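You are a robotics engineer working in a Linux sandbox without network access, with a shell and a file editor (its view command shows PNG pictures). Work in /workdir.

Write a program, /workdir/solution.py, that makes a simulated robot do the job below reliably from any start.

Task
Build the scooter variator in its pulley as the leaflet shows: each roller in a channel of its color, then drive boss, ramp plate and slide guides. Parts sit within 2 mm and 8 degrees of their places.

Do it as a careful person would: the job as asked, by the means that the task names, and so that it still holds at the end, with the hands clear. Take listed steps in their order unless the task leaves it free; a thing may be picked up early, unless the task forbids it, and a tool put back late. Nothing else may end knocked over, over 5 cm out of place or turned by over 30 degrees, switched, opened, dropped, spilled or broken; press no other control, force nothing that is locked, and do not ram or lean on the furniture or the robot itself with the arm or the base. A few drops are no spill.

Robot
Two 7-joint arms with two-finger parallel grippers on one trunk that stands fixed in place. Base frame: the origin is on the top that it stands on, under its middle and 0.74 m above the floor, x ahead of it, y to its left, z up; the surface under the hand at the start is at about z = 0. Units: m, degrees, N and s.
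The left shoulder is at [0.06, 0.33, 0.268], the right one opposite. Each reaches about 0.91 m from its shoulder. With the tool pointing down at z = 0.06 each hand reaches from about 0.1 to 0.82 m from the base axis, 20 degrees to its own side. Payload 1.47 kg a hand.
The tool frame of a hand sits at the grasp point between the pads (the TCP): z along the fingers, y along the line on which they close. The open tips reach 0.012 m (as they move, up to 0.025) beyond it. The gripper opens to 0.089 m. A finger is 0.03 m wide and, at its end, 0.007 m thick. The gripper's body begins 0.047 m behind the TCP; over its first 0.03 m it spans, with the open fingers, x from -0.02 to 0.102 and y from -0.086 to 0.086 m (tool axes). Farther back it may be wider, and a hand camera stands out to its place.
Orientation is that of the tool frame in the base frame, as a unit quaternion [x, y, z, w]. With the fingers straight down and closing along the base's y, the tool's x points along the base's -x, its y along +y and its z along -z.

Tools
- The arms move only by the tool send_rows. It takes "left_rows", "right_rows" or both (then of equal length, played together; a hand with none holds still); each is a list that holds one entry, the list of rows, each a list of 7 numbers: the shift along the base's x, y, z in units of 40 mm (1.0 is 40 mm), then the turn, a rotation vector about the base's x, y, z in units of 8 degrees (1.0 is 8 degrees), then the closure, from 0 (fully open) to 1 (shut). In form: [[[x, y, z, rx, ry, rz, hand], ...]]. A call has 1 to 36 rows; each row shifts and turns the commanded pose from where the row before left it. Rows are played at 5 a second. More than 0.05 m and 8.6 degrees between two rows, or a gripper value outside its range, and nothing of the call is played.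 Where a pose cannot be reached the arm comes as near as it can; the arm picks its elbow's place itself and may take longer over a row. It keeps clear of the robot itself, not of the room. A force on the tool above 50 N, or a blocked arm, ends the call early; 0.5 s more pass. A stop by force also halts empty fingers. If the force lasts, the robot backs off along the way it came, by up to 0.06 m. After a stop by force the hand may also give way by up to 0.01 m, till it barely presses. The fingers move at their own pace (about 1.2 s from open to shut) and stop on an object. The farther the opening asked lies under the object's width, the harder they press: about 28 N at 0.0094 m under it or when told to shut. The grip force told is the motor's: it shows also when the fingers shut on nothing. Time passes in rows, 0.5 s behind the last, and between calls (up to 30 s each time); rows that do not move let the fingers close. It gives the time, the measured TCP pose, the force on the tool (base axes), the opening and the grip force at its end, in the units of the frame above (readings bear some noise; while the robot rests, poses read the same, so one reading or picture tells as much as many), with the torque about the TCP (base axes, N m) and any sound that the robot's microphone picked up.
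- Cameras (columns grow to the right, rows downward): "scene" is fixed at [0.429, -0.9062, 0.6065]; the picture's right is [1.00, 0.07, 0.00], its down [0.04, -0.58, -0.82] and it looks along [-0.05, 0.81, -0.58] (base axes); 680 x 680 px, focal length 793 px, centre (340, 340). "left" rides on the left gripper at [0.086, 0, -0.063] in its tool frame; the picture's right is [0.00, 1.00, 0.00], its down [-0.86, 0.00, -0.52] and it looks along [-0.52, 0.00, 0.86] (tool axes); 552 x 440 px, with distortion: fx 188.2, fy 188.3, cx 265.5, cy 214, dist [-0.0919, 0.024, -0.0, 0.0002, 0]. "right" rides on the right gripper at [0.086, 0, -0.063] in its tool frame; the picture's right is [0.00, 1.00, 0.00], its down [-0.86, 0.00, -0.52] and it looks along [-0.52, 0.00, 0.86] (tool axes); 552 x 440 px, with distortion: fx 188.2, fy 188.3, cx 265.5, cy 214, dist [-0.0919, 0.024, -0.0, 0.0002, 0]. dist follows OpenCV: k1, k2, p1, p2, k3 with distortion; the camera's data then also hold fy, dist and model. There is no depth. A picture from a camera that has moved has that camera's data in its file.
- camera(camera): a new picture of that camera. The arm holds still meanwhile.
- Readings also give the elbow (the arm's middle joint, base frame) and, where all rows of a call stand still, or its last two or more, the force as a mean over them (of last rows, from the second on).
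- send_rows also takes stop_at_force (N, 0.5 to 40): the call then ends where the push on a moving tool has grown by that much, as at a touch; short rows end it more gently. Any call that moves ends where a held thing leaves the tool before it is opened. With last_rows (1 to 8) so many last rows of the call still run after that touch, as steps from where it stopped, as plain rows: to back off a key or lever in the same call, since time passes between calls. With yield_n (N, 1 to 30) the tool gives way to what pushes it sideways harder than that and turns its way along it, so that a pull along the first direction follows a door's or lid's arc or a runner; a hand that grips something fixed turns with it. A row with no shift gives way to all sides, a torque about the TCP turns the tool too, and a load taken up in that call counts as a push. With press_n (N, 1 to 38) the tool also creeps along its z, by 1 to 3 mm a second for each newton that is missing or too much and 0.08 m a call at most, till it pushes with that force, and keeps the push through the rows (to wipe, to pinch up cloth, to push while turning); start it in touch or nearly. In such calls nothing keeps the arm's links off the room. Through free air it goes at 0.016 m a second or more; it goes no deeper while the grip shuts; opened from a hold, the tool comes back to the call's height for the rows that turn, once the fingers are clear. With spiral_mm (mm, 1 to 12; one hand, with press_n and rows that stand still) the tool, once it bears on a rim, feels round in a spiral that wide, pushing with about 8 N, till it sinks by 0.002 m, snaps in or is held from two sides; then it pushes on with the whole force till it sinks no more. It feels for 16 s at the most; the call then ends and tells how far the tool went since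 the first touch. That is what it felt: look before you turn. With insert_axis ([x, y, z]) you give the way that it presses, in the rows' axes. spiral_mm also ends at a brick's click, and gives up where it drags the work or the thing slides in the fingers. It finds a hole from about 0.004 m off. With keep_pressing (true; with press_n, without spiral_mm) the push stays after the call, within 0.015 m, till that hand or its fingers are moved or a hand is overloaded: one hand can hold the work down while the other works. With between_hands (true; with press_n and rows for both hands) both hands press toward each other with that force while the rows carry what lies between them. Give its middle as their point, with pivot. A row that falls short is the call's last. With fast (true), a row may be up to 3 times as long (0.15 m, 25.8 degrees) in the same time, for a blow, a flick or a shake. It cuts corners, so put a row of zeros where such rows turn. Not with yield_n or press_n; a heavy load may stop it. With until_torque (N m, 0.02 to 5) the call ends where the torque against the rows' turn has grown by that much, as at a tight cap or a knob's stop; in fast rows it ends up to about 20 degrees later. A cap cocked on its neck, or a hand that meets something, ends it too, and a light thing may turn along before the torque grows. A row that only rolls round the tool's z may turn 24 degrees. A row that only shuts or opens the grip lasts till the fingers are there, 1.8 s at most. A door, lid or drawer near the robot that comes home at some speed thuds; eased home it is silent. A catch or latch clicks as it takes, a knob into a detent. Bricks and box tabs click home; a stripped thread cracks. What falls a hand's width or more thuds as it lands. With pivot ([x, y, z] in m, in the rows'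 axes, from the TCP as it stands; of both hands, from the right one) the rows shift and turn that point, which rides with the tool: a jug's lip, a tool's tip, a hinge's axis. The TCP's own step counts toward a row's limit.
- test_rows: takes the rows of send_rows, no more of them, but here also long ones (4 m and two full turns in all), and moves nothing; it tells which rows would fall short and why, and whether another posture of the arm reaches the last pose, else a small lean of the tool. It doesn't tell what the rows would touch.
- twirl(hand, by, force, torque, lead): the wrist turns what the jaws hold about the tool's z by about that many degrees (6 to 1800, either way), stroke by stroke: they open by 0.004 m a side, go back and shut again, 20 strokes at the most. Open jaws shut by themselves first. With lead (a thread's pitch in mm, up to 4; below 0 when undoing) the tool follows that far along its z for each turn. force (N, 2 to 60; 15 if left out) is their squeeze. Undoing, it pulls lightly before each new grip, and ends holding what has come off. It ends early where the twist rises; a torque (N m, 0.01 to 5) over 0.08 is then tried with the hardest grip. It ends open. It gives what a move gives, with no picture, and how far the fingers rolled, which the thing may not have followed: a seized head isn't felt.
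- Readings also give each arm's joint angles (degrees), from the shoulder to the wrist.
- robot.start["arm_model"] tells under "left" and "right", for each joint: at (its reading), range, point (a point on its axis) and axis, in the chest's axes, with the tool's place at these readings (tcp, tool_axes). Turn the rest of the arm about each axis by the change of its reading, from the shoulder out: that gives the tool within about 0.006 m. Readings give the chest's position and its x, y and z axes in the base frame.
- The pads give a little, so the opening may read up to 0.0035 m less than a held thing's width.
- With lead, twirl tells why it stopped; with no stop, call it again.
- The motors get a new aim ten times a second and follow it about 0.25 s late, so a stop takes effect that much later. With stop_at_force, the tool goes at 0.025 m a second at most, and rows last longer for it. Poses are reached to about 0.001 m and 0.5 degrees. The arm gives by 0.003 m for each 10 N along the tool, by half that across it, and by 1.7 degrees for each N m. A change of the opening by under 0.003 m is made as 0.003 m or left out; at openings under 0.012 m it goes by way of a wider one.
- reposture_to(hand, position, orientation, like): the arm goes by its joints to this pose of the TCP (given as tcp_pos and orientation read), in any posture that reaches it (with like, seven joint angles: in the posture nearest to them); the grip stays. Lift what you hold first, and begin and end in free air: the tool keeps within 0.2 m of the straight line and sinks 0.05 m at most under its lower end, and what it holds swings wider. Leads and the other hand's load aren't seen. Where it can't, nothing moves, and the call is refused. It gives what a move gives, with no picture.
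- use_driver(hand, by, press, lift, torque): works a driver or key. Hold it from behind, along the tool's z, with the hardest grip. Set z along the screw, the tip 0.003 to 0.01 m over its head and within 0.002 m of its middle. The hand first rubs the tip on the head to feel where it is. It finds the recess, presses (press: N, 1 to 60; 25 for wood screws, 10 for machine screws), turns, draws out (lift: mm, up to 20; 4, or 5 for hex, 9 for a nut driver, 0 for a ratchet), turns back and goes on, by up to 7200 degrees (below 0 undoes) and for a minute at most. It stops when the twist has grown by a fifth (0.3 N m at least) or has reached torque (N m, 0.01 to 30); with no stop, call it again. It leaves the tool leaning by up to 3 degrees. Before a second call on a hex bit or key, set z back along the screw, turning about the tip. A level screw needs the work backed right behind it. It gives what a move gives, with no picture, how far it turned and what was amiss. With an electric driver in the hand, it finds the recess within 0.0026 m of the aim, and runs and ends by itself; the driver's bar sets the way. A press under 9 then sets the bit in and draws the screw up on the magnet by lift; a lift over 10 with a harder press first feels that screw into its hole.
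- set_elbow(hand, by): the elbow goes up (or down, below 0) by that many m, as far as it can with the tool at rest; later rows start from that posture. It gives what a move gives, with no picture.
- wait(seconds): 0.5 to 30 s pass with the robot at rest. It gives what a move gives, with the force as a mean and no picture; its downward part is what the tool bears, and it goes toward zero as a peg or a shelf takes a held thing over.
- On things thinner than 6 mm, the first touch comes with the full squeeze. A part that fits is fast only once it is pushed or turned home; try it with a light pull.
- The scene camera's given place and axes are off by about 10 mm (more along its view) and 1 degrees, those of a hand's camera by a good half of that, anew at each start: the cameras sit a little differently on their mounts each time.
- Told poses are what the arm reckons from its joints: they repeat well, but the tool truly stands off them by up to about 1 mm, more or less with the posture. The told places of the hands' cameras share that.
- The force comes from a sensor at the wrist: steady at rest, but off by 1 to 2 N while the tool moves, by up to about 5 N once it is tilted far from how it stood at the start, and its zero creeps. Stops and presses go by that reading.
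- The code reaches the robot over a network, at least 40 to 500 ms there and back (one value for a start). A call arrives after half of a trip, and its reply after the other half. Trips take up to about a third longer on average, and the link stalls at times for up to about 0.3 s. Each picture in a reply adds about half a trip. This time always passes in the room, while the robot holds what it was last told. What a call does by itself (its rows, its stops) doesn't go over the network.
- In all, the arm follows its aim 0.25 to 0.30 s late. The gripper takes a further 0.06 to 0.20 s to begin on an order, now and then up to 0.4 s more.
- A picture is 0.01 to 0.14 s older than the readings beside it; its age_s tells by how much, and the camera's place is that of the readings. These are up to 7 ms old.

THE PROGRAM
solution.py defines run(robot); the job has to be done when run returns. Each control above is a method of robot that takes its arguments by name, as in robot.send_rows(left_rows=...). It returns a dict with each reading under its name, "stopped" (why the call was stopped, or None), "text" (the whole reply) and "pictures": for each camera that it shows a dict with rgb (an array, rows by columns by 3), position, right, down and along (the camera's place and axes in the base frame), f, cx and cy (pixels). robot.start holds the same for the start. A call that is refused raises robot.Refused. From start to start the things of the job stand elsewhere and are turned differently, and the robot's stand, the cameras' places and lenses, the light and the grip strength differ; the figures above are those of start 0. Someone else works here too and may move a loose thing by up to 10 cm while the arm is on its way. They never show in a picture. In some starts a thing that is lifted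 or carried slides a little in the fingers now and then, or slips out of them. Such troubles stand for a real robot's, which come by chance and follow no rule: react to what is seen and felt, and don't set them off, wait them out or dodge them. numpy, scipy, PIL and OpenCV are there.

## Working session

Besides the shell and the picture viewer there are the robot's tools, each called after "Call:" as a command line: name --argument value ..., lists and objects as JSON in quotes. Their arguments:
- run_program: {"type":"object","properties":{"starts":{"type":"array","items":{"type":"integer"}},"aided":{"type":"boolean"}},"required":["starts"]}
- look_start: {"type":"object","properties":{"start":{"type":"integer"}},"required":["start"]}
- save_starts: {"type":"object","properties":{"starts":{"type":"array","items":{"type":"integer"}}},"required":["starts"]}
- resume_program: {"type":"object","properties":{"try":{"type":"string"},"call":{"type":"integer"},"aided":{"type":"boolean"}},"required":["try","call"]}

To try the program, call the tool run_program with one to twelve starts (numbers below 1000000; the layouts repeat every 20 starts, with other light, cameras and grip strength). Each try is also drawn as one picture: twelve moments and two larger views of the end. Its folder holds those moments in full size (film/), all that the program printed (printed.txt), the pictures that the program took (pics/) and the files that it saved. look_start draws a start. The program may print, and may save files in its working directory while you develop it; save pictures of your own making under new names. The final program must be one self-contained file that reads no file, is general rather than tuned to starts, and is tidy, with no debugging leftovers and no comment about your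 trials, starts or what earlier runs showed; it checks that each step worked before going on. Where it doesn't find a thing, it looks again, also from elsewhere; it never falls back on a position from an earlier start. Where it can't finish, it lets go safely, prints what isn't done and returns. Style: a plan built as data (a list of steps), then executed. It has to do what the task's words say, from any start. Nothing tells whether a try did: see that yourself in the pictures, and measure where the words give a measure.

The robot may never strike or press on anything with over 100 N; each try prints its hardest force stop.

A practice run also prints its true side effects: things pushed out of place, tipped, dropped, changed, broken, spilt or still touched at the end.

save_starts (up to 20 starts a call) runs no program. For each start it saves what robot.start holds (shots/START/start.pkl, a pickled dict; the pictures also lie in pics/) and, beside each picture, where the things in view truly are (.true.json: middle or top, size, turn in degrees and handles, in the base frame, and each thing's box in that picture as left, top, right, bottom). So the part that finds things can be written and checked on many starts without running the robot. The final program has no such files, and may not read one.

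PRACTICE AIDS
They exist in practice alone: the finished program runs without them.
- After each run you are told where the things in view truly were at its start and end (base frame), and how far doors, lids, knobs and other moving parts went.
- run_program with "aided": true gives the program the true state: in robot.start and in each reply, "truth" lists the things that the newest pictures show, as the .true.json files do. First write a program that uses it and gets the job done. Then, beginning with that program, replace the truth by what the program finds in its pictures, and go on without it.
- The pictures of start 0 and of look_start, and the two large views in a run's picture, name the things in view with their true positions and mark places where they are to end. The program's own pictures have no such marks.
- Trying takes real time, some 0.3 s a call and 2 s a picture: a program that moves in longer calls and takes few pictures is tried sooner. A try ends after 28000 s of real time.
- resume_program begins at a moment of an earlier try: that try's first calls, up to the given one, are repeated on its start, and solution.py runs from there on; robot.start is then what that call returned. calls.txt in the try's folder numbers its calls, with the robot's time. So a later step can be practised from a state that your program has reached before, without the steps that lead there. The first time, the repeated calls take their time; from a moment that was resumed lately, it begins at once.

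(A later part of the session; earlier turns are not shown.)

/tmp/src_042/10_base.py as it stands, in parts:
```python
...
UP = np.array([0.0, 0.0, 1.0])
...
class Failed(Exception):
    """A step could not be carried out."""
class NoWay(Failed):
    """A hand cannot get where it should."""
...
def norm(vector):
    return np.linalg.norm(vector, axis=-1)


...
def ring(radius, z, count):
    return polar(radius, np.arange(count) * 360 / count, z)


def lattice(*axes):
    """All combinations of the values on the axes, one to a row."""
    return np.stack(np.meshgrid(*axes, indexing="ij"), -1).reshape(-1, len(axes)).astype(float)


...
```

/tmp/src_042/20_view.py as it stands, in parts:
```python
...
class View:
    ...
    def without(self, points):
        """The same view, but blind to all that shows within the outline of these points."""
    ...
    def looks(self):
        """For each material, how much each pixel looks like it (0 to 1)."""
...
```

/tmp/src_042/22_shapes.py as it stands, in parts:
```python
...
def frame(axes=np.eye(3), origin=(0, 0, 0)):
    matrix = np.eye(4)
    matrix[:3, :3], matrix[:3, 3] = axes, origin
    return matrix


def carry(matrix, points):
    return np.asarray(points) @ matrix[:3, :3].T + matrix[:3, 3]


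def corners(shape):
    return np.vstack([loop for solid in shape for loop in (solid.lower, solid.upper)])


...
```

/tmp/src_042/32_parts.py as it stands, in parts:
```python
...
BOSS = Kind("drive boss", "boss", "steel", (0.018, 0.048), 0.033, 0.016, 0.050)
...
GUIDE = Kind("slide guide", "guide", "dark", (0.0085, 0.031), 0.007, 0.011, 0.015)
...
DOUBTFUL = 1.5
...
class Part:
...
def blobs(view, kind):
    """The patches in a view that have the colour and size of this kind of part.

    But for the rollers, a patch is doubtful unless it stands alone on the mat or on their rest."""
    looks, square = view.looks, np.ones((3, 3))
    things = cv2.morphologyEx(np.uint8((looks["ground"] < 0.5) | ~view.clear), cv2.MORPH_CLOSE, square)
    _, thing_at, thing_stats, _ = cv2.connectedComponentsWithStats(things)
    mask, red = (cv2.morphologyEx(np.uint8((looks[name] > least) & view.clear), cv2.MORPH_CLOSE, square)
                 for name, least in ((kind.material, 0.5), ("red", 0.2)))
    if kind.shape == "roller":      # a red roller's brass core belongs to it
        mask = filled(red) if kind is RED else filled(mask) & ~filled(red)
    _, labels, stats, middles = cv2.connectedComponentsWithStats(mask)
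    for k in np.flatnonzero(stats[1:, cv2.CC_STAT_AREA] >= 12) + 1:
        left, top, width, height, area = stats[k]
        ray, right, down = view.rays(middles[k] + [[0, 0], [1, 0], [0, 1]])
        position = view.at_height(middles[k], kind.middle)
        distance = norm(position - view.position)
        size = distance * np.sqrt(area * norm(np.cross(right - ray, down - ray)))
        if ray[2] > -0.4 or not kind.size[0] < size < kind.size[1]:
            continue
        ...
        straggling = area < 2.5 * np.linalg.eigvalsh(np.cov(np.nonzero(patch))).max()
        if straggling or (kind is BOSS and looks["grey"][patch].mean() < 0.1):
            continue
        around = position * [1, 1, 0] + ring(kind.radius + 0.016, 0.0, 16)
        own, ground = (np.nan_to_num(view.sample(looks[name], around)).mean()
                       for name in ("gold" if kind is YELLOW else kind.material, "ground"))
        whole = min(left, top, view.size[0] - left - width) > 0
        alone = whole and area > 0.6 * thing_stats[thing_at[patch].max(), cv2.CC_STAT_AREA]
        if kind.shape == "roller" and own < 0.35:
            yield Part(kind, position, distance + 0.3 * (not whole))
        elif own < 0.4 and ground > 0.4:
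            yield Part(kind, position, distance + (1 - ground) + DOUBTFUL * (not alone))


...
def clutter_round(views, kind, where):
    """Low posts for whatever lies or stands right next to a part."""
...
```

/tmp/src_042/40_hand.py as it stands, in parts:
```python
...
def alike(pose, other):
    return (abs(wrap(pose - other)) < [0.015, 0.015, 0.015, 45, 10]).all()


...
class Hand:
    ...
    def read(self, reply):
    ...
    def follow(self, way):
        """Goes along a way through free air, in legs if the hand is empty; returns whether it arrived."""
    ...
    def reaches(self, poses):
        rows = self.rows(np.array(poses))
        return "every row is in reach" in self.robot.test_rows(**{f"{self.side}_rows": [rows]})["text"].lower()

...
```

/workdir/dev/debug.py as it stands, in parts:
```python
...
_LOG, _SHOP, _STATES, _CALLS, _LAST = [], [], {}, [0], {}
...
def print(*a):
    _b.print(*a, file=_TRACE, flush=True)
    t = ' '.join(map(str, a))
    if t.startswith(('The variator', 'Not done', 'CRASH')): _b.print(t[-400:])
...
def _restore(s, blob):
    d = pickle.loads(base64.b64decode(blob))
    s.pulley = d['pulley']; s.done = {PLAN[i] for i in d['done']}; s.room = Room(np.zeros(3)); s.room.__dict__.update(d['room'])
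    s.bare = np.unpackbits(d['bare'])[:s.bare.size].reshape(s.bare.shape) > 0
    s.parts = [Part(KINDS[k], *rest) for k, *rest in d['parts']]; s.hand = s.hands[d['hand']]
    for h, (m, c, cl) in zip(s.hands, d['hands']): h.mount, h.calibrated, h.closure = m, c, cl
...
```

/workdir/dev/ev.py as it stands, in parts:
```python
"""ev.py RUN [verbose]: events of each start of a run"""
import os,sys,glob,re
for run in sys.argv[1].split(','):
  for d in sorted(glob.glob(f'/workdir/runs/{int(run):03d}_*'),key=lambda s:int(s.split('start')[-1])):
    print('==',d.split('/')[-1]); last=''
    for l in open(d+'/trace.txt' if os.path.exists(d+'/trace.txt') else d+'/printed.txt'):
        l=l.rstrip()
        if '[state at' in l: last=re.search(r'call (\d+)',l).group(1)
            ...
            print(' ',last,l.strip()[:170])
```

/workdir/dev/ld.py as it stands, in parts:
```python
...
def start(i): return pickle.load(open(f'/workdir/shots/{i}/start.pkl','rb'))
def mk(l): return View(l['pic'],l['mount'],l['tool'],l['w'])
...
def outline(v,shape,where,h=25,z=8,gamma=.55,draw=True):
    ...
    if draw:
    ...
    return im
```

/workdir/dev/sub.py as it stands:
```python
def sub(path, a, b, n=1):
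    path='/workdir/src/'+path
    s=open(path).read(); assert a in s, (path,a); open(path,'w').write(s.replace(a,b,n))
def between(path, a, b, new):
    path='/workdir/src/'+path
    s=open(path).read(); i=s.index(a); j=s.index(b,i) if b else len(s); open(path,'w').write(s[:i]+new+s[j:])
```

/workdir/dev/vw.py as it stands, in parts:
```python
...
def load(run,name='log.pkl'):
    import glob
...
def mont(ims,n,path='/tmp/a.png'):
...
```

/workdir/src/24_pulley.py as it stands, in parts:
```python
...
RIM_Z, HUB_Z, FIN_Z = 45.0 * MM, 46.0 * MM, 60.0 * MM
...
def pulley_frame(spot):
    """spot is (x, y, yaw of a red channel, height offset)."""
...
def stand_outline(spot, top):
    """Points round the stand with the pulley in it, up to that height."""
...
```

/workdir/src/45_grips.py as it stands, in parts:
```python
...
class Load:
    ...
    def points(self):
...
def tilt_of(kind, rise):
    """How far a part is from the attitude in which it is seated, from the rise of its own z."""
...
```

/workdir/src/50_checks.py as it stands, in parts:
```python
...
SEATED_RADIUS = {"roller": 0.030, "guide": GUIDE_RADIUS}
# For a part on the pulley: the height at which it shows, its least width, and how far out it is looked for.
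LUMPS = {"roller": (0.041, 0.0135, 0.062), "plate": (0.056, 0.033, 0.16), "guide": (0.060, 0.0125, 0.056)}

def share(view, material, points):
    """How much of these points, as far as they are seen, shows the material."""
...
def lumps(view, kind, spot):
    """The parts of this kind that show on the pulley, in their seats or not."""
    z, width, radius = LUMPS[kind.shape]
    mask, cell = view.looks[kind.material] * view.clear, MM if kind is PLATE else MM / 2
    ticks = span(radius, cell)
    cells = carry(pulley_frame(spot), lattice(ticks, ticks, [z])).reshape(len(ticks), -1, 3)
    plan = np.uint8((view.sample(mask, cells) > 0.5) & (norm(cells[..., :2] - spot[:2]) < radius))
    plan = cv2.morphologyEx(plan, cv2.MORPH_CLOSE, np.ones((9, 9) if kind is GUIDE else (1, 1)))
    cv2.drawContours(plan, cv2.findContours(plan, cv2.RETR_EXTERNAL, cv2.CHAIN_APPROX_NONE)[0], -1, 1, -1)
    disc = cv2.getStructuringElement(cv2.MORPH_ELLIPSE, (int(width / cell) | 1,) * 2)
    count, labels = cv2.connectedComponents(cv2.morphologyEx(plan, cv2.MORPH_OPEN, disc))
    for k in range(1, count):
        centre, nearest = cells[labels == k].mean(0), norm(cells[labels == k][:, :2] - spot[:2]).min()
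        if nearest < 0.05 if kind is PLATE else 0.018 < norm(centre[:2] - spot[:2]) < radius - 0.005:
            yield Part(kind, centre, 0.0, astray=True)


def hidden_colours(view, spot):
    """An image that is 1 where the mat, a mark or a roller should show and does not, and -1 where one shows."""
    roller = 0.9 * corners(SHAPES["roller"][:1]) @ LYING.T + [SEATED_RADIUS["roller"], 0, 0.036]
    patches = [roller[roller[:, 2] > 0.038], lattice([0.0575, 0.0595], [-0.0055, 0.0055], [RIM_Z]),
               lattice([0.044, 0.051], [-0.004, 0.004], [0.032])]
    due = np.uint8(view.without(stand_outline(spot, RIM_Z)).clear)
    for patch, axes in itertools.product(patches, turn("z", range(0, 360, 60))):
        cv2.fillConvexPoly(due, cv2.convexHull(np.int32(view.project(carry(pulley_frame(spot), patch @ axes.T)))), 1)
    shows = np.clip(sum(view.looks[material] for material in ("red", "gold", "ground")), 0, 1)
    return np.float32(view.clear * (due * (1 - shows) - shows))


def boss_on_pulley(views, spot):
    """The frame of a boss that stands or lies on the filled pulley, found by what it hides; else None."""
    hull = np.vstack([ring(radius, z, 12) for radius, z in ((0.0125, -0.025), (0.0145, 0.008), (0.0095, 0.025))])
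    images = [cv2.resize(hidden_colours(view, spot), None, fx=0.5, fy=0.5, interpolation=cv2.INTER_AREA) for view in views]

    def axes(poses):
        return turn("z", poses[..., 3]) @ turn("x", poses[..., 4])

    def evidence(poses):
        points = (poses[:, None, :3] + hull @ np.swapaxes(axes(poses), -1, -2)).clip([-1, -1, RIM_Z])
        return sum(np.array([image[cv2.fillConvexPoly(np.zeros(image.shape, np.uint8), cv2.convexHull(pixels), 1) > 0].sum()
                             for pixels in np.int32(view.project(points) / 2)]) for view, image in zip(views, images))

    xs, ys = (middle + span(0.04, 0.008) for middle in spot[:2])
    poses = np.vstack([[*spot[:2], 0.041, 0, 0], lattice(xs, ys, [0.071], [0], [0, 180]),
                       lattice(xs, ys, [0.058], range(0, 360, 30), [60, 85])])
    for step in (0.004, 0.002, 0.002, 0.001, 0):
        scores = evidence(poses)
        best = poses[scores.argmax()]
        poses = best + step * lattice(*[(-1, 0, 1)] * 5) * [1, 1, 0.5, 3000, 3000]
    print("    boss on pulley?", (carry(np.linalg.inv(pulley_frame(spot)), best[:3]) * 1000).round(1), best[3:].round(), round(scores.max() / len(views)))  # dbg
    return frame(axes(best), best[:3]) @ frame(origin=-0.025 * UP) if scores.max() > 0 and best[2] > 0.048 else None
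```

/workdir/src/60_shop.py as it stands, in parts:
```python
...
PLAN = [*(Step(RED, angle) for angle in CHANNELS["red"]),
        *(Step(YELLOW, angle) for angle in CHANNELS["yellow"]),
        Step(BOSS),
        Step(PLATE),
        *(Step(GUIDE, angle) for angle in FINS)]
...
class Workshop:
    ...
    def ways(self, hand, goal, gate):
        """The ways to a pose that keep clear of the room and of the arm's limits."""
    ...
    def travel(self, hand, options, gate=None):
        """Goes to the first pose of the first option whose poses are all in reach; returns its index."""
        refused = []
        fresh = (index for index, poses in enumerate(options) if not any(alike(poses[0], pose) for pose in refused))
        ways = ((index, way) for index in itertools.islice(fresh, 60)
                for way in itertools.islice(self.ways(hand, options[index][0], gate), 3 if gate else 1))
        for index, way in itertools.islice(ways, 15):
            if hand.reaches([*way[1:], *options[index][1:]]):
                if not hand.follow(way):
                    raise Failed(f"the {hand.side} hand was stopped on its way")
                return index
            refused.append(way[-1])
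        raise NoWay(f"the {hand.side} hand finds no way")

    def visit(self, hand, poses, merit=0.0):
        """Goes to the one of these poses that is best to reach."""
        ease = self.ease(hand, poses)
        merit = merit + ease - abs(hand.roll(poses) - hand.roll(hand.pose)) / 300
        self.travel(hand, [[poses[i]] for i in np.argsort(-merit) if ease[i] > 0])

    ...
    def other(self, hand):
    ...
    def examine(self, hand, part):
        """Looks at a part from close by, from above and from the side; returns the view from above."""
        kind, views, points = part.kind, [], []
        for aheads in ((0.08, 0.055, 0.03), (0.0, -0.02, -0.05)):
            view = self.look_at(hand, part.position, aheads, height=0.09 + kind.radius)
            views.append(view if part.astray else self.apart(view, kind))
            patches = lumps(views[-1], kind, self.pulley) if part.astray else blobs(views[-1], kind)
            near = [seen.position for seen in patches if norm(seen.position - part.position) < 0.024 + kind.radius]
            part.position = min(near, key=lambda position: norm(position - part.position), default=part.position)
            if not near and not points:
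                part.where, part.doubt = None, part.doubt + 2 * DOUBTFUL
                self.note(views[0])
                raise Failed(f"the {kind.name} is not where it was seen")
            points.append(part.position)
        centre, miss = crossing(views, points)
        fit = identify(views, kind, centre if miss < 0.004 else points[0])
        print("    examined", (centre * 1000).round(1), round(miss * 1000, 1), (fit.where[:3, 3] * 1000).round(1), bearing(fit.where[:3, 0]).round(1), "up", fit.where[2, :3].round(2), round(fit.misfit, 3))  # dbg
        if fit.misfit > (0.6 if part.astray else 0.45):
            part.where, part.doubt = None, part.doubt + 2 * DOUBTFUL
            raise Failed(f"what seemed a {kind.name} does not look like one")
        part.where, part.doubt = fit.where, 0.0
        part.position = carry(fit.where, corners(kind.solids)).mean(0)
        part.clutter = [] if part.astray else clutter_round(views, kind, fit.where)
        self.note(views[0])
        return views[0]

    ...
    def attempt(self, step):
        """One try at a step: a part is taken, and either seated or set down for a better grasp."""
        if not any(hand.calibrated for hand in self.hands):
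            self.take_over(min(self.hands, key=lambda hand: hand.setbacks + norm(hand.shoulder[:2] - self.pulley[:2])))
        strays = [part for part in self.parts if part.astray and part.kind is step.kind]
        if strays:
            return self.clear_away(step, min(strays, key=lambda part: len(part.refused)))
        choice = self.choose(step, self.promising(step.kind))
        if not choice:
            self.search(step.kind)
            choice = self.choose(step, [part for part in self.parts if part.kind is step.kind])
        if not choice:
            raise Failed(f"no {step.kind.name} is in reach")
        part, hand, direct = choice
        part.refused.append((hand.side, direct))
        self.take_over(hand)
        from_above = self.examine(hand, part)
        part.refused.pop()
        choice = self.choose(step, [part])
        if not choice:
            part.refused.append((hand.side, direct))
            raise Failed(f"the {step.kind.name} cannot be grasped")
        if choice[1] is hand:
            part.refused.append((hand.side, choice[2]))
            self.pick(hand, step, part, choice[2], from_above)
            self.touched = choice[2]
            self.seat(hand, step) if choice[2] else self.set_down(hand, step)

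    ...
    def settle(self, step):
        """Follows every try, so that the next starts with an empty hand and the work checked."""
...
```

View /workdir/runs/045_start46/film.png

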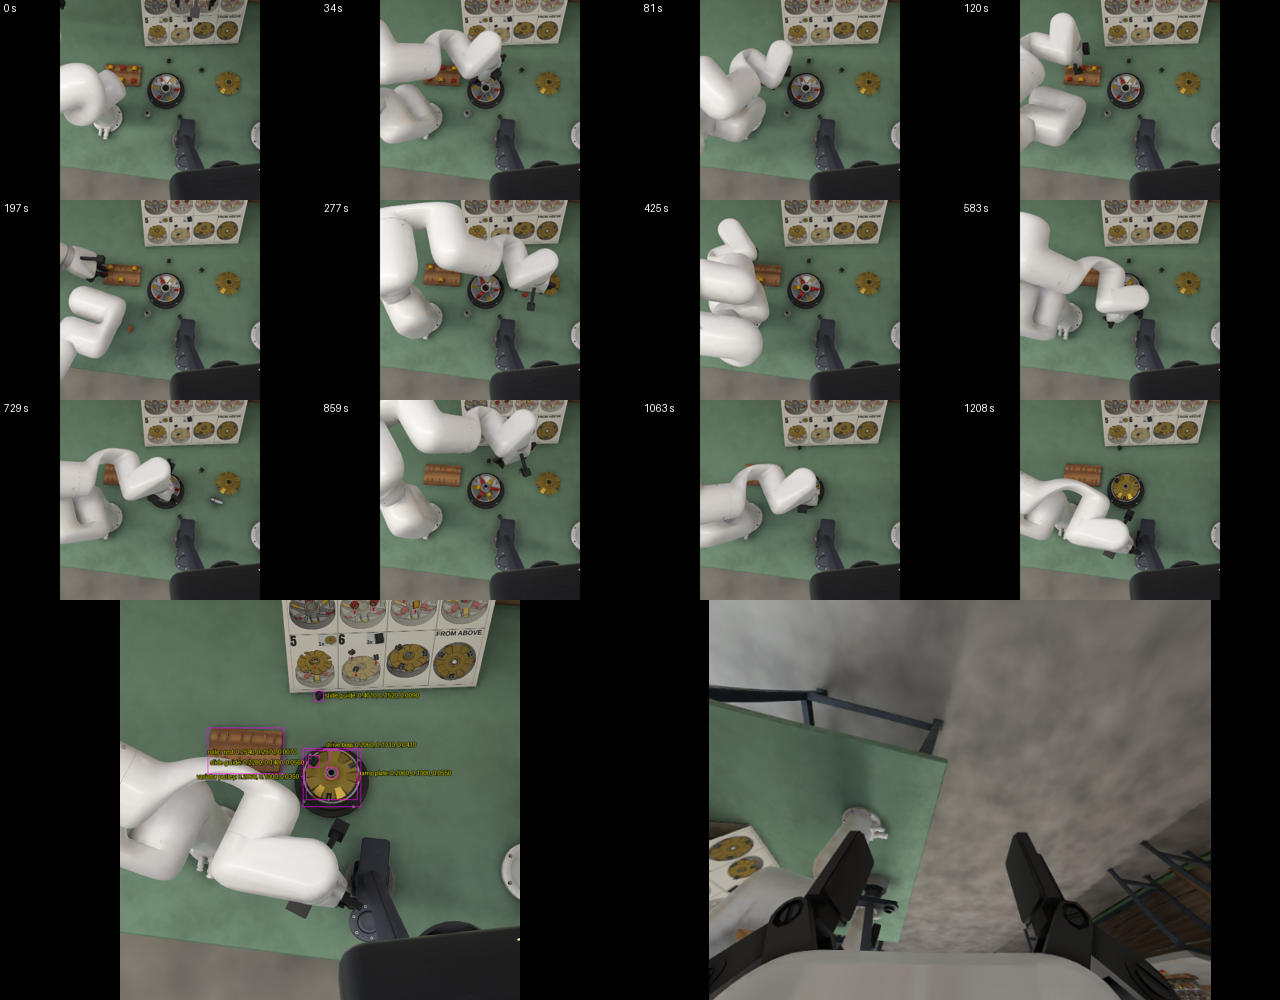

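```bash
cd /workdir; python3 - <<'E'
exec(open('/workdir/dev/sub.py').read())
between('60_shop.py','        refused = []\n        fresh','    def visit(','''        refused = []
        fresh = (index for index, poses in enumerate(options)
                 if not any(alike(poses[0], options[other][0]) for other in refused))
        plain = ((index, way) for index in itertools.islice(fresh, 60)
                 for way in itertools.islice(self.ways(hand, options[index][0], gate), 3 if gate else 1))
        detours = ((index, way) for index in itertools.islice(refused, 2) for way in self.ways(hand, options[index][0], None))
        for index, way in itertools.chain(itertools.islice(plain, 15), detours):
            if hand.reaches([*way[1:], *options[index][1:]]):
                if not hand.follow(way):
                    raise Failed(f"the {hand.side} hand was stopped on its way")
                return index
            refused.append(index)
        raise NoWay(f"the {hand.side} hand finds no way")

''')
sub('50_checks.py','''# For a part on the pulley: the height at which it shows, its least width, and how far out it is looked for.
LUMPS = {"roller": (0.041, 0.0135, 0.062), "plate": (0.056, 0.033, 0.16), "guide": (0.060, 0.0125, 0.056)}''',
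'''# For a part on the pulley: the height at which it shows, its least width, the widest gap in its colour,
# and how far out it is looked for.
LUMPS = {"roller": (0.041, 0.0135, 0.006, 0.062), "plate": (0.056, 0.033, 0.0, 0.16), "guide": (0.060, 0.0125, 0.004, 0.056)}''')
sub('50_checks.py','z, width, radius = LUMPS','z, width, gap, radius = LUMPS')
sub('50_checks.py','np.ones((9, 9) if kind is GUIDE else (1, 1))','np.ones((int(gap / cell) | 1,) * 2)')
sub('32_parts.py','''        if kind.shape == "roller" and own < 0.35:
            yield Part(kind, position, distance + 0.3 * (not whole))
''','''        if kind.shape == "roller":
            yield Part(kind, position, distance + 0.3 * (not whole) + (DOUBTFUL + own) * (own > 0.35))
''')
sub('32_parts.py','''    But for the rollers, a patch is doubtful unless it stands alone on the mat or on their rest."""''','''    A roller is doubtful amid its own colour; any other part unless it stands alone on the mat or the rest."""''')
sub('60_shop.py','''        part.where, part.doubt = fit.where, 0.0
        part.position = carry(fit.where, corners(kind.solids)).mean(0)
        part.clutter = [] if part.astray else clutter_round(views, kind, fit.where)
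''','''        points = carry(fit.where, corners(kind.solids))
        if share(views[0], "mat", points.mean(0) * [1, 1, 0] + ring(kind.radius + 0.012, 0.0, 16)) > 0.8:
            fit.where[2, 3] -= points[:, 2].min()
        part.where, part.doubt = fit.where, 0.0
        part.position = carry(fit.where, corners(kind.solids)).mean(0)
        part.clutter = [] if part.astray else clutter_round(views, kind, fit.where)
        self.parts = [other for other in self.parts
                      if other is part or other.kind is not kind or norm((other.position - part.position)[:2]) > kind.radius]
''')
E
cat > /tmp/t.py <<'E'
exec(open('/workdir/dev/ld.py').read())
ims=[]
for run in ('45.47','45.46','45.41','45.42','43.22','43.32','43.33','43.21'):
    L=load(run); i0=[i for i,l in enumerate(L) if l['tag']=='_dropping_seat' and l['done']==6][0]
    idx=[i for i in range(i0,i0+10) if L[i]['tag']=='stray_boss'][:6]
    views=[mk(L[i]) for i in idx]
    t=[t for l in L[i0:i0+9] for t in l['truth'] if t['name']=='drive boss']
    t0=time.time(); where=boss_on_pulley(views,L[idx[0]]['pulley'])
    print(run,len(idx),t and (t[-1]['tilt'],t[-1]['yaw']),None if where is None else (tilt_of(BOSS,where[2,2]).round(),((carry(where,[0,0,.025])-t[-1]['centre'])*1000).round(1)),round(time.time()-t0,1))
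    if run in ('45.47','45.46','43.33'):
        for v in views[::2]+views[1:2]: ims.append(cv2.resize(outline(v,BOSS.solids,where if where is not None else frame(origin=(*L[idx[0]]['pulley'][:2],0.016)),70,3,draw=where is not None),(320,320)))
mont(ims,4)
E
sed -i 's/span(0.04, 0.008) for middle/span(0.056, 0.008) for middle/' src/50_checks.py; python3 /tmp/t.py
```

```text
    boss on pulley? [ 8.1 45.5 55.3] [198.  39.] 4
45.47 6 (56, 10.0) (np.float64(39.0), array([ 2.1, -1.1,  0. ])) 1.2
    boss on pulley? [ 6.  10.4 59.1] [207.  42.] 72
45.46 6 (67, -152.0) (np.float64(42.0), array([ 1.8, -1.5, -0.5])) 1.1
    boss on pulley? [ -5.9 -10.5  59. ] [-3. 60.] 51
45.41 6 (65, -26.0) (np.float64(60.0), array([-0.7,  1. , -0.5])) 1.1
    boss on pulley? [ 0.8  3.1 40.9] [-9.  9.] 30
45.42 6 (0, 108.0) None 1.1
    boss on pulley? [ 4.6 10.1 58.8] [189.  66.] 56
43.22 6 (76, 155.0) (np.float64(66.0), array([ 0.5, -0.3, -0.5])) 1.1
    boss on pulley? [-16.5  29.3  53.4] [75. 76.] 94
43.32 6 (74, -106.0) (np.float64(76.0), array([-0.8,  1. , -5.5])) 1.1
    boss on pulley? [-16.5  15.2  61.8] [135.  33.] 36
43.33 6 (33, -33.0) (np.float64(33.0), array([-9.7, -6.9, -1.5])) 1.1
    boss on pulley? [-1.7 -4.8 36.7] [-15.  -3.] -45
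43.21 6 (84, -133.0) None 1.1
```

View /tmp/a.png

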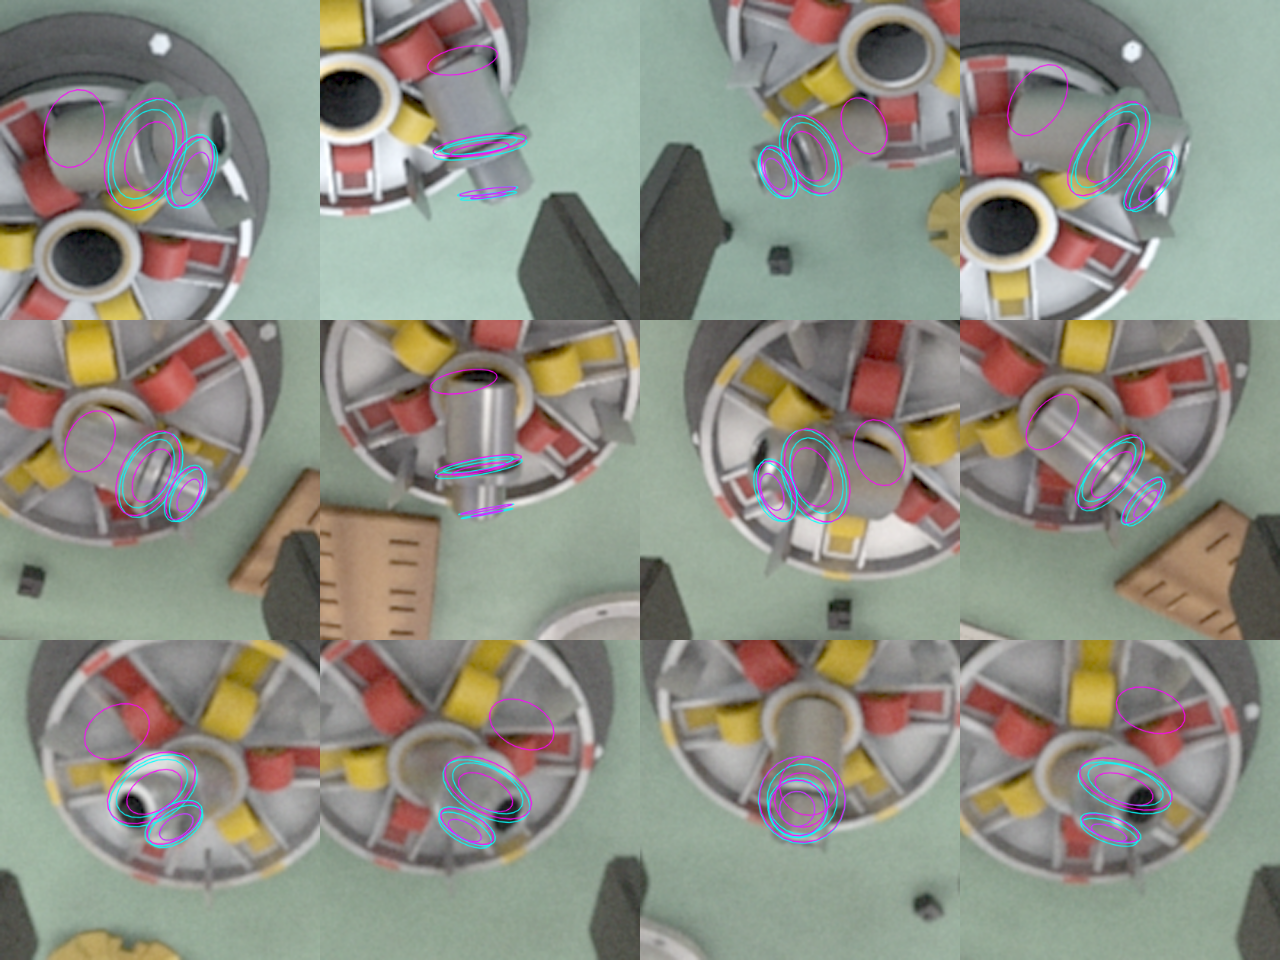

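```bash
cd /workdir; python3 - <<'E'
exec(open('/workdir/dev/sub.py').read())
sub('50_checks.py','''    due = np.uint8(view.without(stand_outline(spot, RIM_Z)).clear)
''','''    due = np.uint8(view.without(stand_outline(spot, RIM_Z)).clear)
    shows = np.clip(view.looks["red"] + view.looks["gold"] + due * view.looks["ground"], 0, 1)
''')
sub('50_checks.py','''    shows = np.clip(sum(view.looks[material] for material in ("red", "gold", "ground")), 0, 1)
''','')
sub('50_checks.py','''lattice(xs, ys, [0.058], range(0, 360, 30), [60, 85])])''','''lattice(xs, ys, [0.06], range(0, 360, 30), [35, 60, 85])])''')
E
python3 /tmp/t.py
```

```text
    boss on pulley? [16.4 49.4 55.8] [111.  26.] 55
45.47 6 (56, 10.0) (np.float64(26.0), array([-3.9,  5.9,  0.5])) 1.6
    boss on pulley? [ 3.7 10.5 59.6] [189.  63.] 109
45.46 6 (67, -152.0) (np.float64(63.0), array([-0.2, -2.5,  0. ])) 1.5
    boss on pulley? [ -5.9 -10.5  59.5] [ 0. 63.] 107
45.41 6 (65, -26.0) (np.float64(63.0), array([-0.7,  1. ,  0. ])) 1.5
    boss on pulley? [-2.5 -2.  42.4] [ 3. -9.] 35
45.42 6 (0, 108.0) None 1.5
    boss on pulley? [ 4.6 10.1 59.3] [189.  72.] 105
43.22 6 (76, 155.0) (np.float64(72.0), array([ 0.5, -0.3,  0. ])) 1.5
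    boss on pulley? [-15.3  27.4  56.4] [75. 76.] 141
43.32 6 (74, -106.0) (np.float64(76.0), array([ 1.2,  0. , -2.5])) 1.6
    boss on pulley? [-5.9  6.7 62.3] [303.  44.] 100
43.33 6 (33, -33.0) (np.float64(44.0), array([ 1.3,  1.1, -1. ])) 1.6
    boss on pulley? [-0.3 -4.5 38.2] [-6. -6.] 9
43.21 6 (84, -133.0) None 1.6
```

```bash
cd /workdir; python3 - <<'E'
exec(open('/workdir/dev/sub.py').read())
between('50_checks.py','''    for step in (0.004, 0.002, 0.002, 0.001, 0):''',None,'''    for step in (0.004, 0.002, 0.002, 0.001):
        nudges = step * lattice(*[(-1, 0, 1)] * 5) * [1, 1, 0.5, 3000, 3000]
        poses = np.vstack([pose + nudges for pose in poses[np.argsort(-evidence(poses))[:int(2000 * step)]]])
    scores = evidence(poses) / len(views)
    best = poses[scores.argmax()]
    print("    boss on pulley?", (carry(np.linalg.inv(pulley_frame(spot)), best[:3]) * 1000).round(1), best[3:].round(), round(scores.max()))  # dbg
    return frame(axes(best), best[:3]) @ frame(origin=-0.025 * UP) if scores.max() > 25 and best[2] > 0.048 else None


''')
E
python3 /tmp/t.py
```

```text
    boss on pulley? [10.  44.9 55.8] [210.  54.] 77
45.47 6 (56, 10.0) (np.float64(54.0), array([2.1, 0.9, 0.5])) 2.1
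    boss on pulley? [ 3.7 10.5 59.6] [189.  63.] 109
45.46 6 (67, -152.0) (np.float64(63.0), array([-0.2, -2.5,  0. ])) 2.0
    boss on pulley? [ -5.9 -10.5  59.5] [ 0. 63.] 107
45.41 6 (65, -26.0) (np.float64(63.0), array([-0.7,  1. ,  0. ])) 2.0
    boss on pulley? [-1.6 -2.5 41.9] [ 9. -9.] 34
45.42 6 (0, 108.0) None 2.1
    boss on pulley? [ 4.6 10.1 58.8] [189.  70.] 105
43.22 6 (76, 155.0) (np.float64(70.0), array([ 0.5, -0.3, -0.5])) 2.0
    boss on pulley? [-15.3  27.4  56.4] [75. 76.] 141
43.32 6 (74, -106.0) (np.float64(76.0), array([ 1.2,  0. , -2.5])) 2.0
    boss on pulley? [-5.9  6.7 62.3] [303.  44.] 100
43.33 6 (33, -33.0) (np.float64(44.0), array([ 1.3,  1.1, -1. ])) 2.0
    boss on pulley? [ 3.7  2.4 37.2] [-18.  12.] 11
43.21 6 (84, -133.0) None 2.1
```

```bash
cd /workdir; python3 - <<'E'
exec(open('/workdir/dev/sub.py').read())
sub('60_shop.py','''        if not choice:
            raise Failed(f"no {step.kind.name} is in reach")''','''        if not choice:
            self.touched = True
            raise Failed(f"no {step.kind.name} is in reach")''')
E
python3 - <<'P' > /tmp/res.py
import sys,pickle,glob,base64
sys.path.insert(0,'/workdir/dev')
from vw import load
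blobs={}
for run,call in (('45.46',845),('45.40',302),('45.43',199),('45.44',305),('45.47',350)):
    d=load(run,'states.pkl')[call]; blobs[run]=(call,base64.b64encode(pickle.dumps(d)),d['pulley'][:2].round(3).tolist())
    e=[e for e in load(run,'elbow.pkl') if e[0]<=call][-1]; blobs[run]+=((e[1],e[2][:3].tolist()),)
print('_BLOBS=%r'%blobs)
print('''def _look_round(s):
    call,blob,_,_=min(_BLOBS.values(),key=lambda b:norm(np.subtract(s.robot.start[b[3][0]+"_tcp_pos"],b[3][1])))
    _CALLS[0]=call
    _restore(s,blob)
    s.touched=True; s.settle(PLAN[0])
Workshop.look_round=_look_round''')
P
dev/build.sh /tmp/res.py
```

```text
2107 solution.py
```

Call:
resume_program --try "045_start46" --call 845 --aided true

```text
start 46: the program ran to its end; ended at 2106 s after 683 calls; force stops 0; side effects: none; picture: runs/046_start46/film.png
truly, at the start (base frame, m): red roller middle [0.225, 0.348, 0.02], turned -87.0 degrees; yellow roller middle [0.227, 0.296, 0.02], turned -87.0 degrees; red roller middle [0.23, 0.244, 0.02], turned -87.0 degrees; yellow roller middle [0.279, 0.351, 0.02], turned -87.0 degrees; red roller middle [0.281, 0.299, 0.02], turned -87.0 degrees; yellow roller middle [0.284, 0.247, 0.02], turned -87.0 degrees; drive boss middle [0.091, 0.163, 0.025], turned 152.0 degrees; ramp plate middle [0.27, -0.164, 0.01], turned 91.0 degrees; slide guide middle [0.316, -0.046, 0.008], turned 146.0 degrees; slide guide middle [0.342, 0.102, 0.008], turned -87.0 degrees; slide guide middle [0.098, 0.028, 0.008], turned -52.0 degrees; leaflet middle [0.528, 0.024, 0.133], turned -81.0 degrees; variator pulley middle [0.205, 0.1, 0.035], turned -90.0 degrees; roller rest middle [0.254, 0.297, 0.007], turned -87.0 degrees
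truly, at the end (base frame, m): drive boss middle [0.205, 0.1, 0.041], turned -137.0 degrees; ramp plate middle [0.205, 0.1, 0.055], turned 151.0 degrees; slide guide middle [0.159, 0.1, 0.056], turned -180.0 degrees; slide guide middle [0.227, 0.14, 0.056], turned 61.0 degrees; slide guide middle [0.228, 0.061, 0.056], turned -59.0 degrees; variator pulley middle [0.205, 0.1, 0.035], turned -90.0 degrees; roller rest middle [0.254, 0.297, 0.007], turned -87.0 degrees; leaflet middle [0.529, 0.024, 0.133], turned -81.0 degrees
The variator is built.
```

Call:
resume_program --try "045_start40" --call 302 --aided true

```text
start 40: the program ran to its end; ended at 1275 s after 587 calls; force stops 0; side effects: none; picture: runs/047_start40/film.png
truly, at the start (base frame, m): red roller middle [0.218, 0.021, 0.02], turned -48.0 degrees; yellow roller middle [0.253, -0.018, 0.02], turned -48.0 degrees; red roller middle [0.288, -0.056, 0.02], turned -48.0 degrees; yellow roller middle [0.258, 0.057, 0.02], turned -48.0 degrees; red roller middle [0.293, 0.019, 0.02], turned -48.0 degrees; yellow roller middle [0.328, -0.02, 0.02], turned -48.0 degrees; drive boss middle [0.48, -0.143, 0.025], turned 144.0 degrees; ramp plate middle [0.562, -0.293, 0.01], turned -159.0 degrees; slide guide middle [0.22, -0.14, 0.008], turned 153.0 degrees; slide guide middle [0.261, -0.301, 0.008], turned 139.0 degrees; slide guide middle [0.463, -0.434, 0.008], turned -175.0 degrees; leaflet middle [0.622, -0.009, 0.133], turned -44.0 degrees; variator pulley middle [0.357, -0.209, 0.035], turned -45.0 degrees; roller rest middle [0.273, 0.0, 0.007], turned -48.0 degrees
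truly, at the end (base frame, m): drive boss middle [0.357, -0.208, 0.041], turned 151.0 degrees; ramp plate middle [0.357, -0.208, 0.055], turned -170.0 degrees; slide guide middle [0.322, -0.238, 0.056], turned -139.0 degrees; slide guide middle [0.4, -0.224, 0.056], turned -20.0 degrees; slide guide middle [0.349, -0.163, 0.056], turned 101.0 degrees; variator pulley middle [0.357, -0.208, 0.035], turned -49.0 degrees; roller rest middle [0.273, 0.0, 0.007], turned -48.0 degrees; leaflet middle [0.622, -0.009, 0.133], turned -44.0 degrees
The variator is built.
```

Call:
resume_program --try "045_start43" --call 199 --aided true

```text
start 43: the program ran to its end; ended at 1042 s after 499 calls; force stops 0; side effects: none; picture: runs/048_start43/film.png
truly, at the start (base frame, m): red roller middle [0.301, 0.407, 0.02], turned -124.0 degrees; yellow roller middle [0.272, 0.364, 0.02], turned -124.0 degrees; red roller middle [0.242, 0.321, 0.02], turned -124.0 degrees; yellow roller middle [0.346, 0.376, 0.02], turned -124.0 degrees; red roller middle [0.316, 0.333, 0.02], turned -124.0 degrees; yellow roller middle [0.287, 0.29, 0.02], turned -124.0 degrees; drive boss middle [0.137, 0.172, 0.025], turned -111.0 degrees; ramp plate middle [0.293, -0.032, 0.01], turned 76.0 degrees; slide guide middle [0.198, -0.203, 0.008], turned 44.0 degrees; slide guide middle [0.273, -0.13, 0.008], turned -86.0 degrees; leaflet middle [0.561, 0.18, 0.133], turned -108.0 degrees; variator pulley middle [0.255, 0.15, 0.035], turned -90.0 degrees; roller rest middle [0.294, 0.348, 0.007], turned -124.0 degrees
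truly, at the end (base frame, m): drive boss middle [0.255, 0.149, 0.041], turned -76.0 degrees; ramp plate middle [0.255, 0.149, 0.055], turned 151.0 degrees; slide guide middle [0.279, 0.11, 0.056], turned -58.0 degrees; slide guide middle [0.209, 0.149, 0.056], turned -179.0 degrees; slide guide middle [0.277, 0.189, 0.056], turned 61.0 degrees; variator pulley middle [0.255, 0.15, 0.035], turned -89.0 degrees; roller rest middle [0.294, 0.348, 0.007], turned -124.0 degrees; leaflet middle [0.561, 0.18, 0.133], turned -108.0 degrees
The variator is built.
```

Call:
resume_program --try "045_start44" --call 305 --aided true

```text
start 44: the program ran to its end; ended at 1787 s after 697 calls; force stops 0; side effects: none; picture: runs/049_start44/film.png
truly, at the start (base frame, m): red roller middle [0.196, 0.397, 0.02], turned -73.0 degrees; yellow roller middle [0.211, 0.348, 0.02], turned -73.0 degrees; red roller middle [0.227, 0.298, 0.02], turned -73.0 degrees; yellow roller middle [0.247, 0.413, 0.02], turned -73.0 degrees; red roller middle [0.263, 0.364, 0.02], turned -73.0 degrees; yellow roller middle [0.278, 0.314, 0.02], turned -73.0 degrees; drive boss middle [0.215, -0.177, 0.025], turned 13.0 degrees; ramp plate middle [0.128, -0.044, 0.01], turned 108.0 degrees; slide guide middle [0.422, 0.237, 0.008], turned -110.0 degrees; slide guide middle [0.152, 0.111, 0.008], turned -99.0 degrees; slide guide middle [0.233, -0.003, 0.008], turned 24.0 degrees; leaflet middle [0.584, 0.168, 0.133], turned -97.0 degrees; variator pulley middle [0.255, 0.15, 0.035], turned -90.0 degrees
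truly, at the end (base frame, m): red roller middle [0.228, 0.162, 0.036], turned 156.0 degrees; drive boss middle [0.254, 0.149, 0.041], turned 51.0 degrees; ramp plate middle [0.254, 0.149, 0.055], turned 156.0 degrees; slide guide middle [0.282, 0.112, 0.056], turned -54.0 degrees; slide guide middle [0.209, 0.145, 0.056], turned -174.0 degrees; slide guide middle [0.273, 0.192, 0.056], turned 66.0 degrees; variator pulley middle [0.255, 0.15, 0.035], turned -84.0 degrees; roller rest middle [0.237, 0.355, 0.007], turned -73.0 degrees; leaflet middle [0.584, 0.168, 0.133], turned -97.0 degrees
The variator is built.
```

Call:
resume_program --try "045_start47" --call 350 --aided true

```text
start 47: the program ran to its end; ended at 1048 s after 418 calls; force stops 0; side effects: none; picture: runs/050_start47/film.png
truly, at the start (base frame, m): red roller middle [0.46, 0.454, 0.02], turned -103.0 degrees; yellow roller middle [0.448, 0.403, 0.02], turned -103.0 degrees; red roller middle [0.436, 0.353, 0.02], turned -103.0 degrees; yellow roller middle [0.512, 0.441, 0.02], turned -103.0 degrees; red roller middle [0.5, 0.391, 0.02], turned -103.0 degrees; yellow roller middle [0.488, 0.34, 0.02], turned -103.0 degrees; drive boss middle [0.115, -0.122, 0.025], turned -38.0 degrees; ramp plate middle [0.29, 0.049, 0.01], turned 109.0 degrees; slide guide middle [0.169, -0.053, 0.008], turned 8.0 degrees; slide guide middle [0.165, 0.142, 0.008], turned 131.0 degrees; slide guide middle [0.164, 0.19, 0.008], turned -104.0 degrees; leaflet middle [0.489, -0.044, 0.133], turned -134.0 degrees; roller rest middle [0.474, 0.396, 0.007], turned -103.0 degrees; variator pulley middle [0.357, 0.209, 0.035], turned -135.0 degrees
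truly, at the end (base frame, m): drive boss middle [0.358, 0.208, 0.041], turned -54.0 degrees; ramp plate middle [0.358, 0.208, 0.055], turned 106.0 degrees; slide guide middle [0.324, 0.24, 0.056], turned 136.0 degrees; slide guide middle [0.346, 0.163, 0.056], turned -105.0 degrees; slide guide middle [0.402, 0.22, 0.056], turned 16.0 degrees; variator pulley middle [0.357, 0.208, 0.035], turned -134.0 degrees; roller rest middle [0.474, 0.396, 0.007], turned -103.0 degrees; leaflet middle [0.489, -0.044, 0.133], turned -134.0 degrees
The variator is built.
```

```bash
cd /workdir; python3 dev/ev.py 46,47,48,49,50 | grep -v "roller?\|test drop\|TEST\|boss?" | cut -c1-140 | uniq -f1
```

```text
== 046_start46
  855 set down [  0.194  -0.061   0.029 210.    -24.   ] [ 0.4  0.1 -0.4]
  903 set down [ 0.228 -0.119  0.027 30.    54.   ] [ 0.4 -0.1 -0.6]
  930 set down [  0.256  -0.07    0.028 180.     48.   ] [-0.8 -1.  -0.2]
  956 slide True, again
  1009 slide guide at 150 degrees: the slide guide has moved
  1211 slide guide at 150 degrees: what seemed a slide guide does not look like one
  1312 slide guide at 150 degrees: the slide guide has moved
  1438 set down [ 0.328 -0.052  0.03  90.    54.   ] [ 0.3  0.  -1.7]
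  1465 The variator is built.
  1465 [calls 1528]
== 047_start40
  305 yellow roller at 300 degrees: the yellow roller cannot be grasped
  332 yellow roller at 300 degrees: the yellow roller is not where it was seen
  685 [call 704 STOP] stopped in row 5 (right hand): the held thing left the tool; the commanded pose is now the measured one
  685 slide guide at 30 degrees: the slide guide slipped out of the fingers
  713 slide guide at 30 degrees: the slide guide has moved
  822 The variator is built.
  822 [calls 889]
== 048_start43
  205 set down [  0.367  -0.13    0.027 180.     54.   ] [ 1.  -0.   0.5]
  231 set down [  0.397  -0.16    0.027 180.     54.   ] [0.1 0.2 0.5]
  257 set down [  0.426  -0.16    0.027 180.     54.   ] [-0.6  0.4  0.2]
  283 set down [  0.336  -0.13    0.027 180.     54.   ] [-1.   1.   0.3]
  445 set down [  0.175  -0.017   0.054  60.    -24.   ] [ 0.5 -0.2 -0.6]
  635 slide True, again
  635 The variator is built.
  635 [calls 698]
== 049_start44
   astray red roller [30.2  6.1 41. ]
  311 red roller at 0 degrees: the red roller does not go in
  311 set down [  0.39    0.26    0.035 150.      0.   ] [ 0.5  0.5 -0. ]
  311 astray red roller [30.1  1.9 41. ]
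  371 red roller at 0 degrees: the red roller does not go in
  371 set down [  0.39    0.2     0.036 150.      0.   ] [-0.4  0.9 -0.2]
  371 astray red roller [30.2  1.8 41. ]
  432 red roller at 0 degrees: the red roller does not go in
  432 set down [  0.36    0.26    0.036 150.      0.   ] [-0.4  0.3 -0.3]
  432 astray red roller [30.1  1.8 41. ]
  492 astray red roller [29.8  6.5 41. ]
  492 astray red roller [30.2  6.5 41. ]
  527 red roller at 0 degrees: the red roller is not where it was seen
  527 astray red roller [30.   6.5 41. ]
  527 astray red roller [29.8  6.5 41. ]
  536 astray red roller [38.7  6.  41. ]
  536 astray red roller [38.7  1.5 41. ]
  559 set down [  0.353   0.007   0.035 240.     42.   ] [-0.1  0.2 -0.1]
  616 set down [  0.347   0.012   0.028 210.     42.   ] [0.1 0.8 0.4]
  783 ramp plate: the ramp plate has moved
  936 The variator is built.
  936 [calls 1002]
== 050_start47
  353 drive boss: no drive boss is in reach
  353 boss on pulley? [ 8.9 44.2 55.7] [213.  54.] 67
  353 astray drive boss [ 8.9 44.2 55.7]
  353 boss on pulley? [ 8.2 45.4 55.5] [210.  54.] 71
  353 astray drive boss [ 8.2 45.4 55.5]
  494 set down [  0.209   0.131   0.045 270.     42.   ] [ 0.3  1.2 -1.2]
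  494 boss on pulley? [-2.9  0.8 37. ] [ -6. -12.] 15
  685 set down [  0.212   0.136   0.029 270.     12.   ] [ 0.4  0.5 -0.1]
  714 The variator is built.
  714 [calls 768]
```

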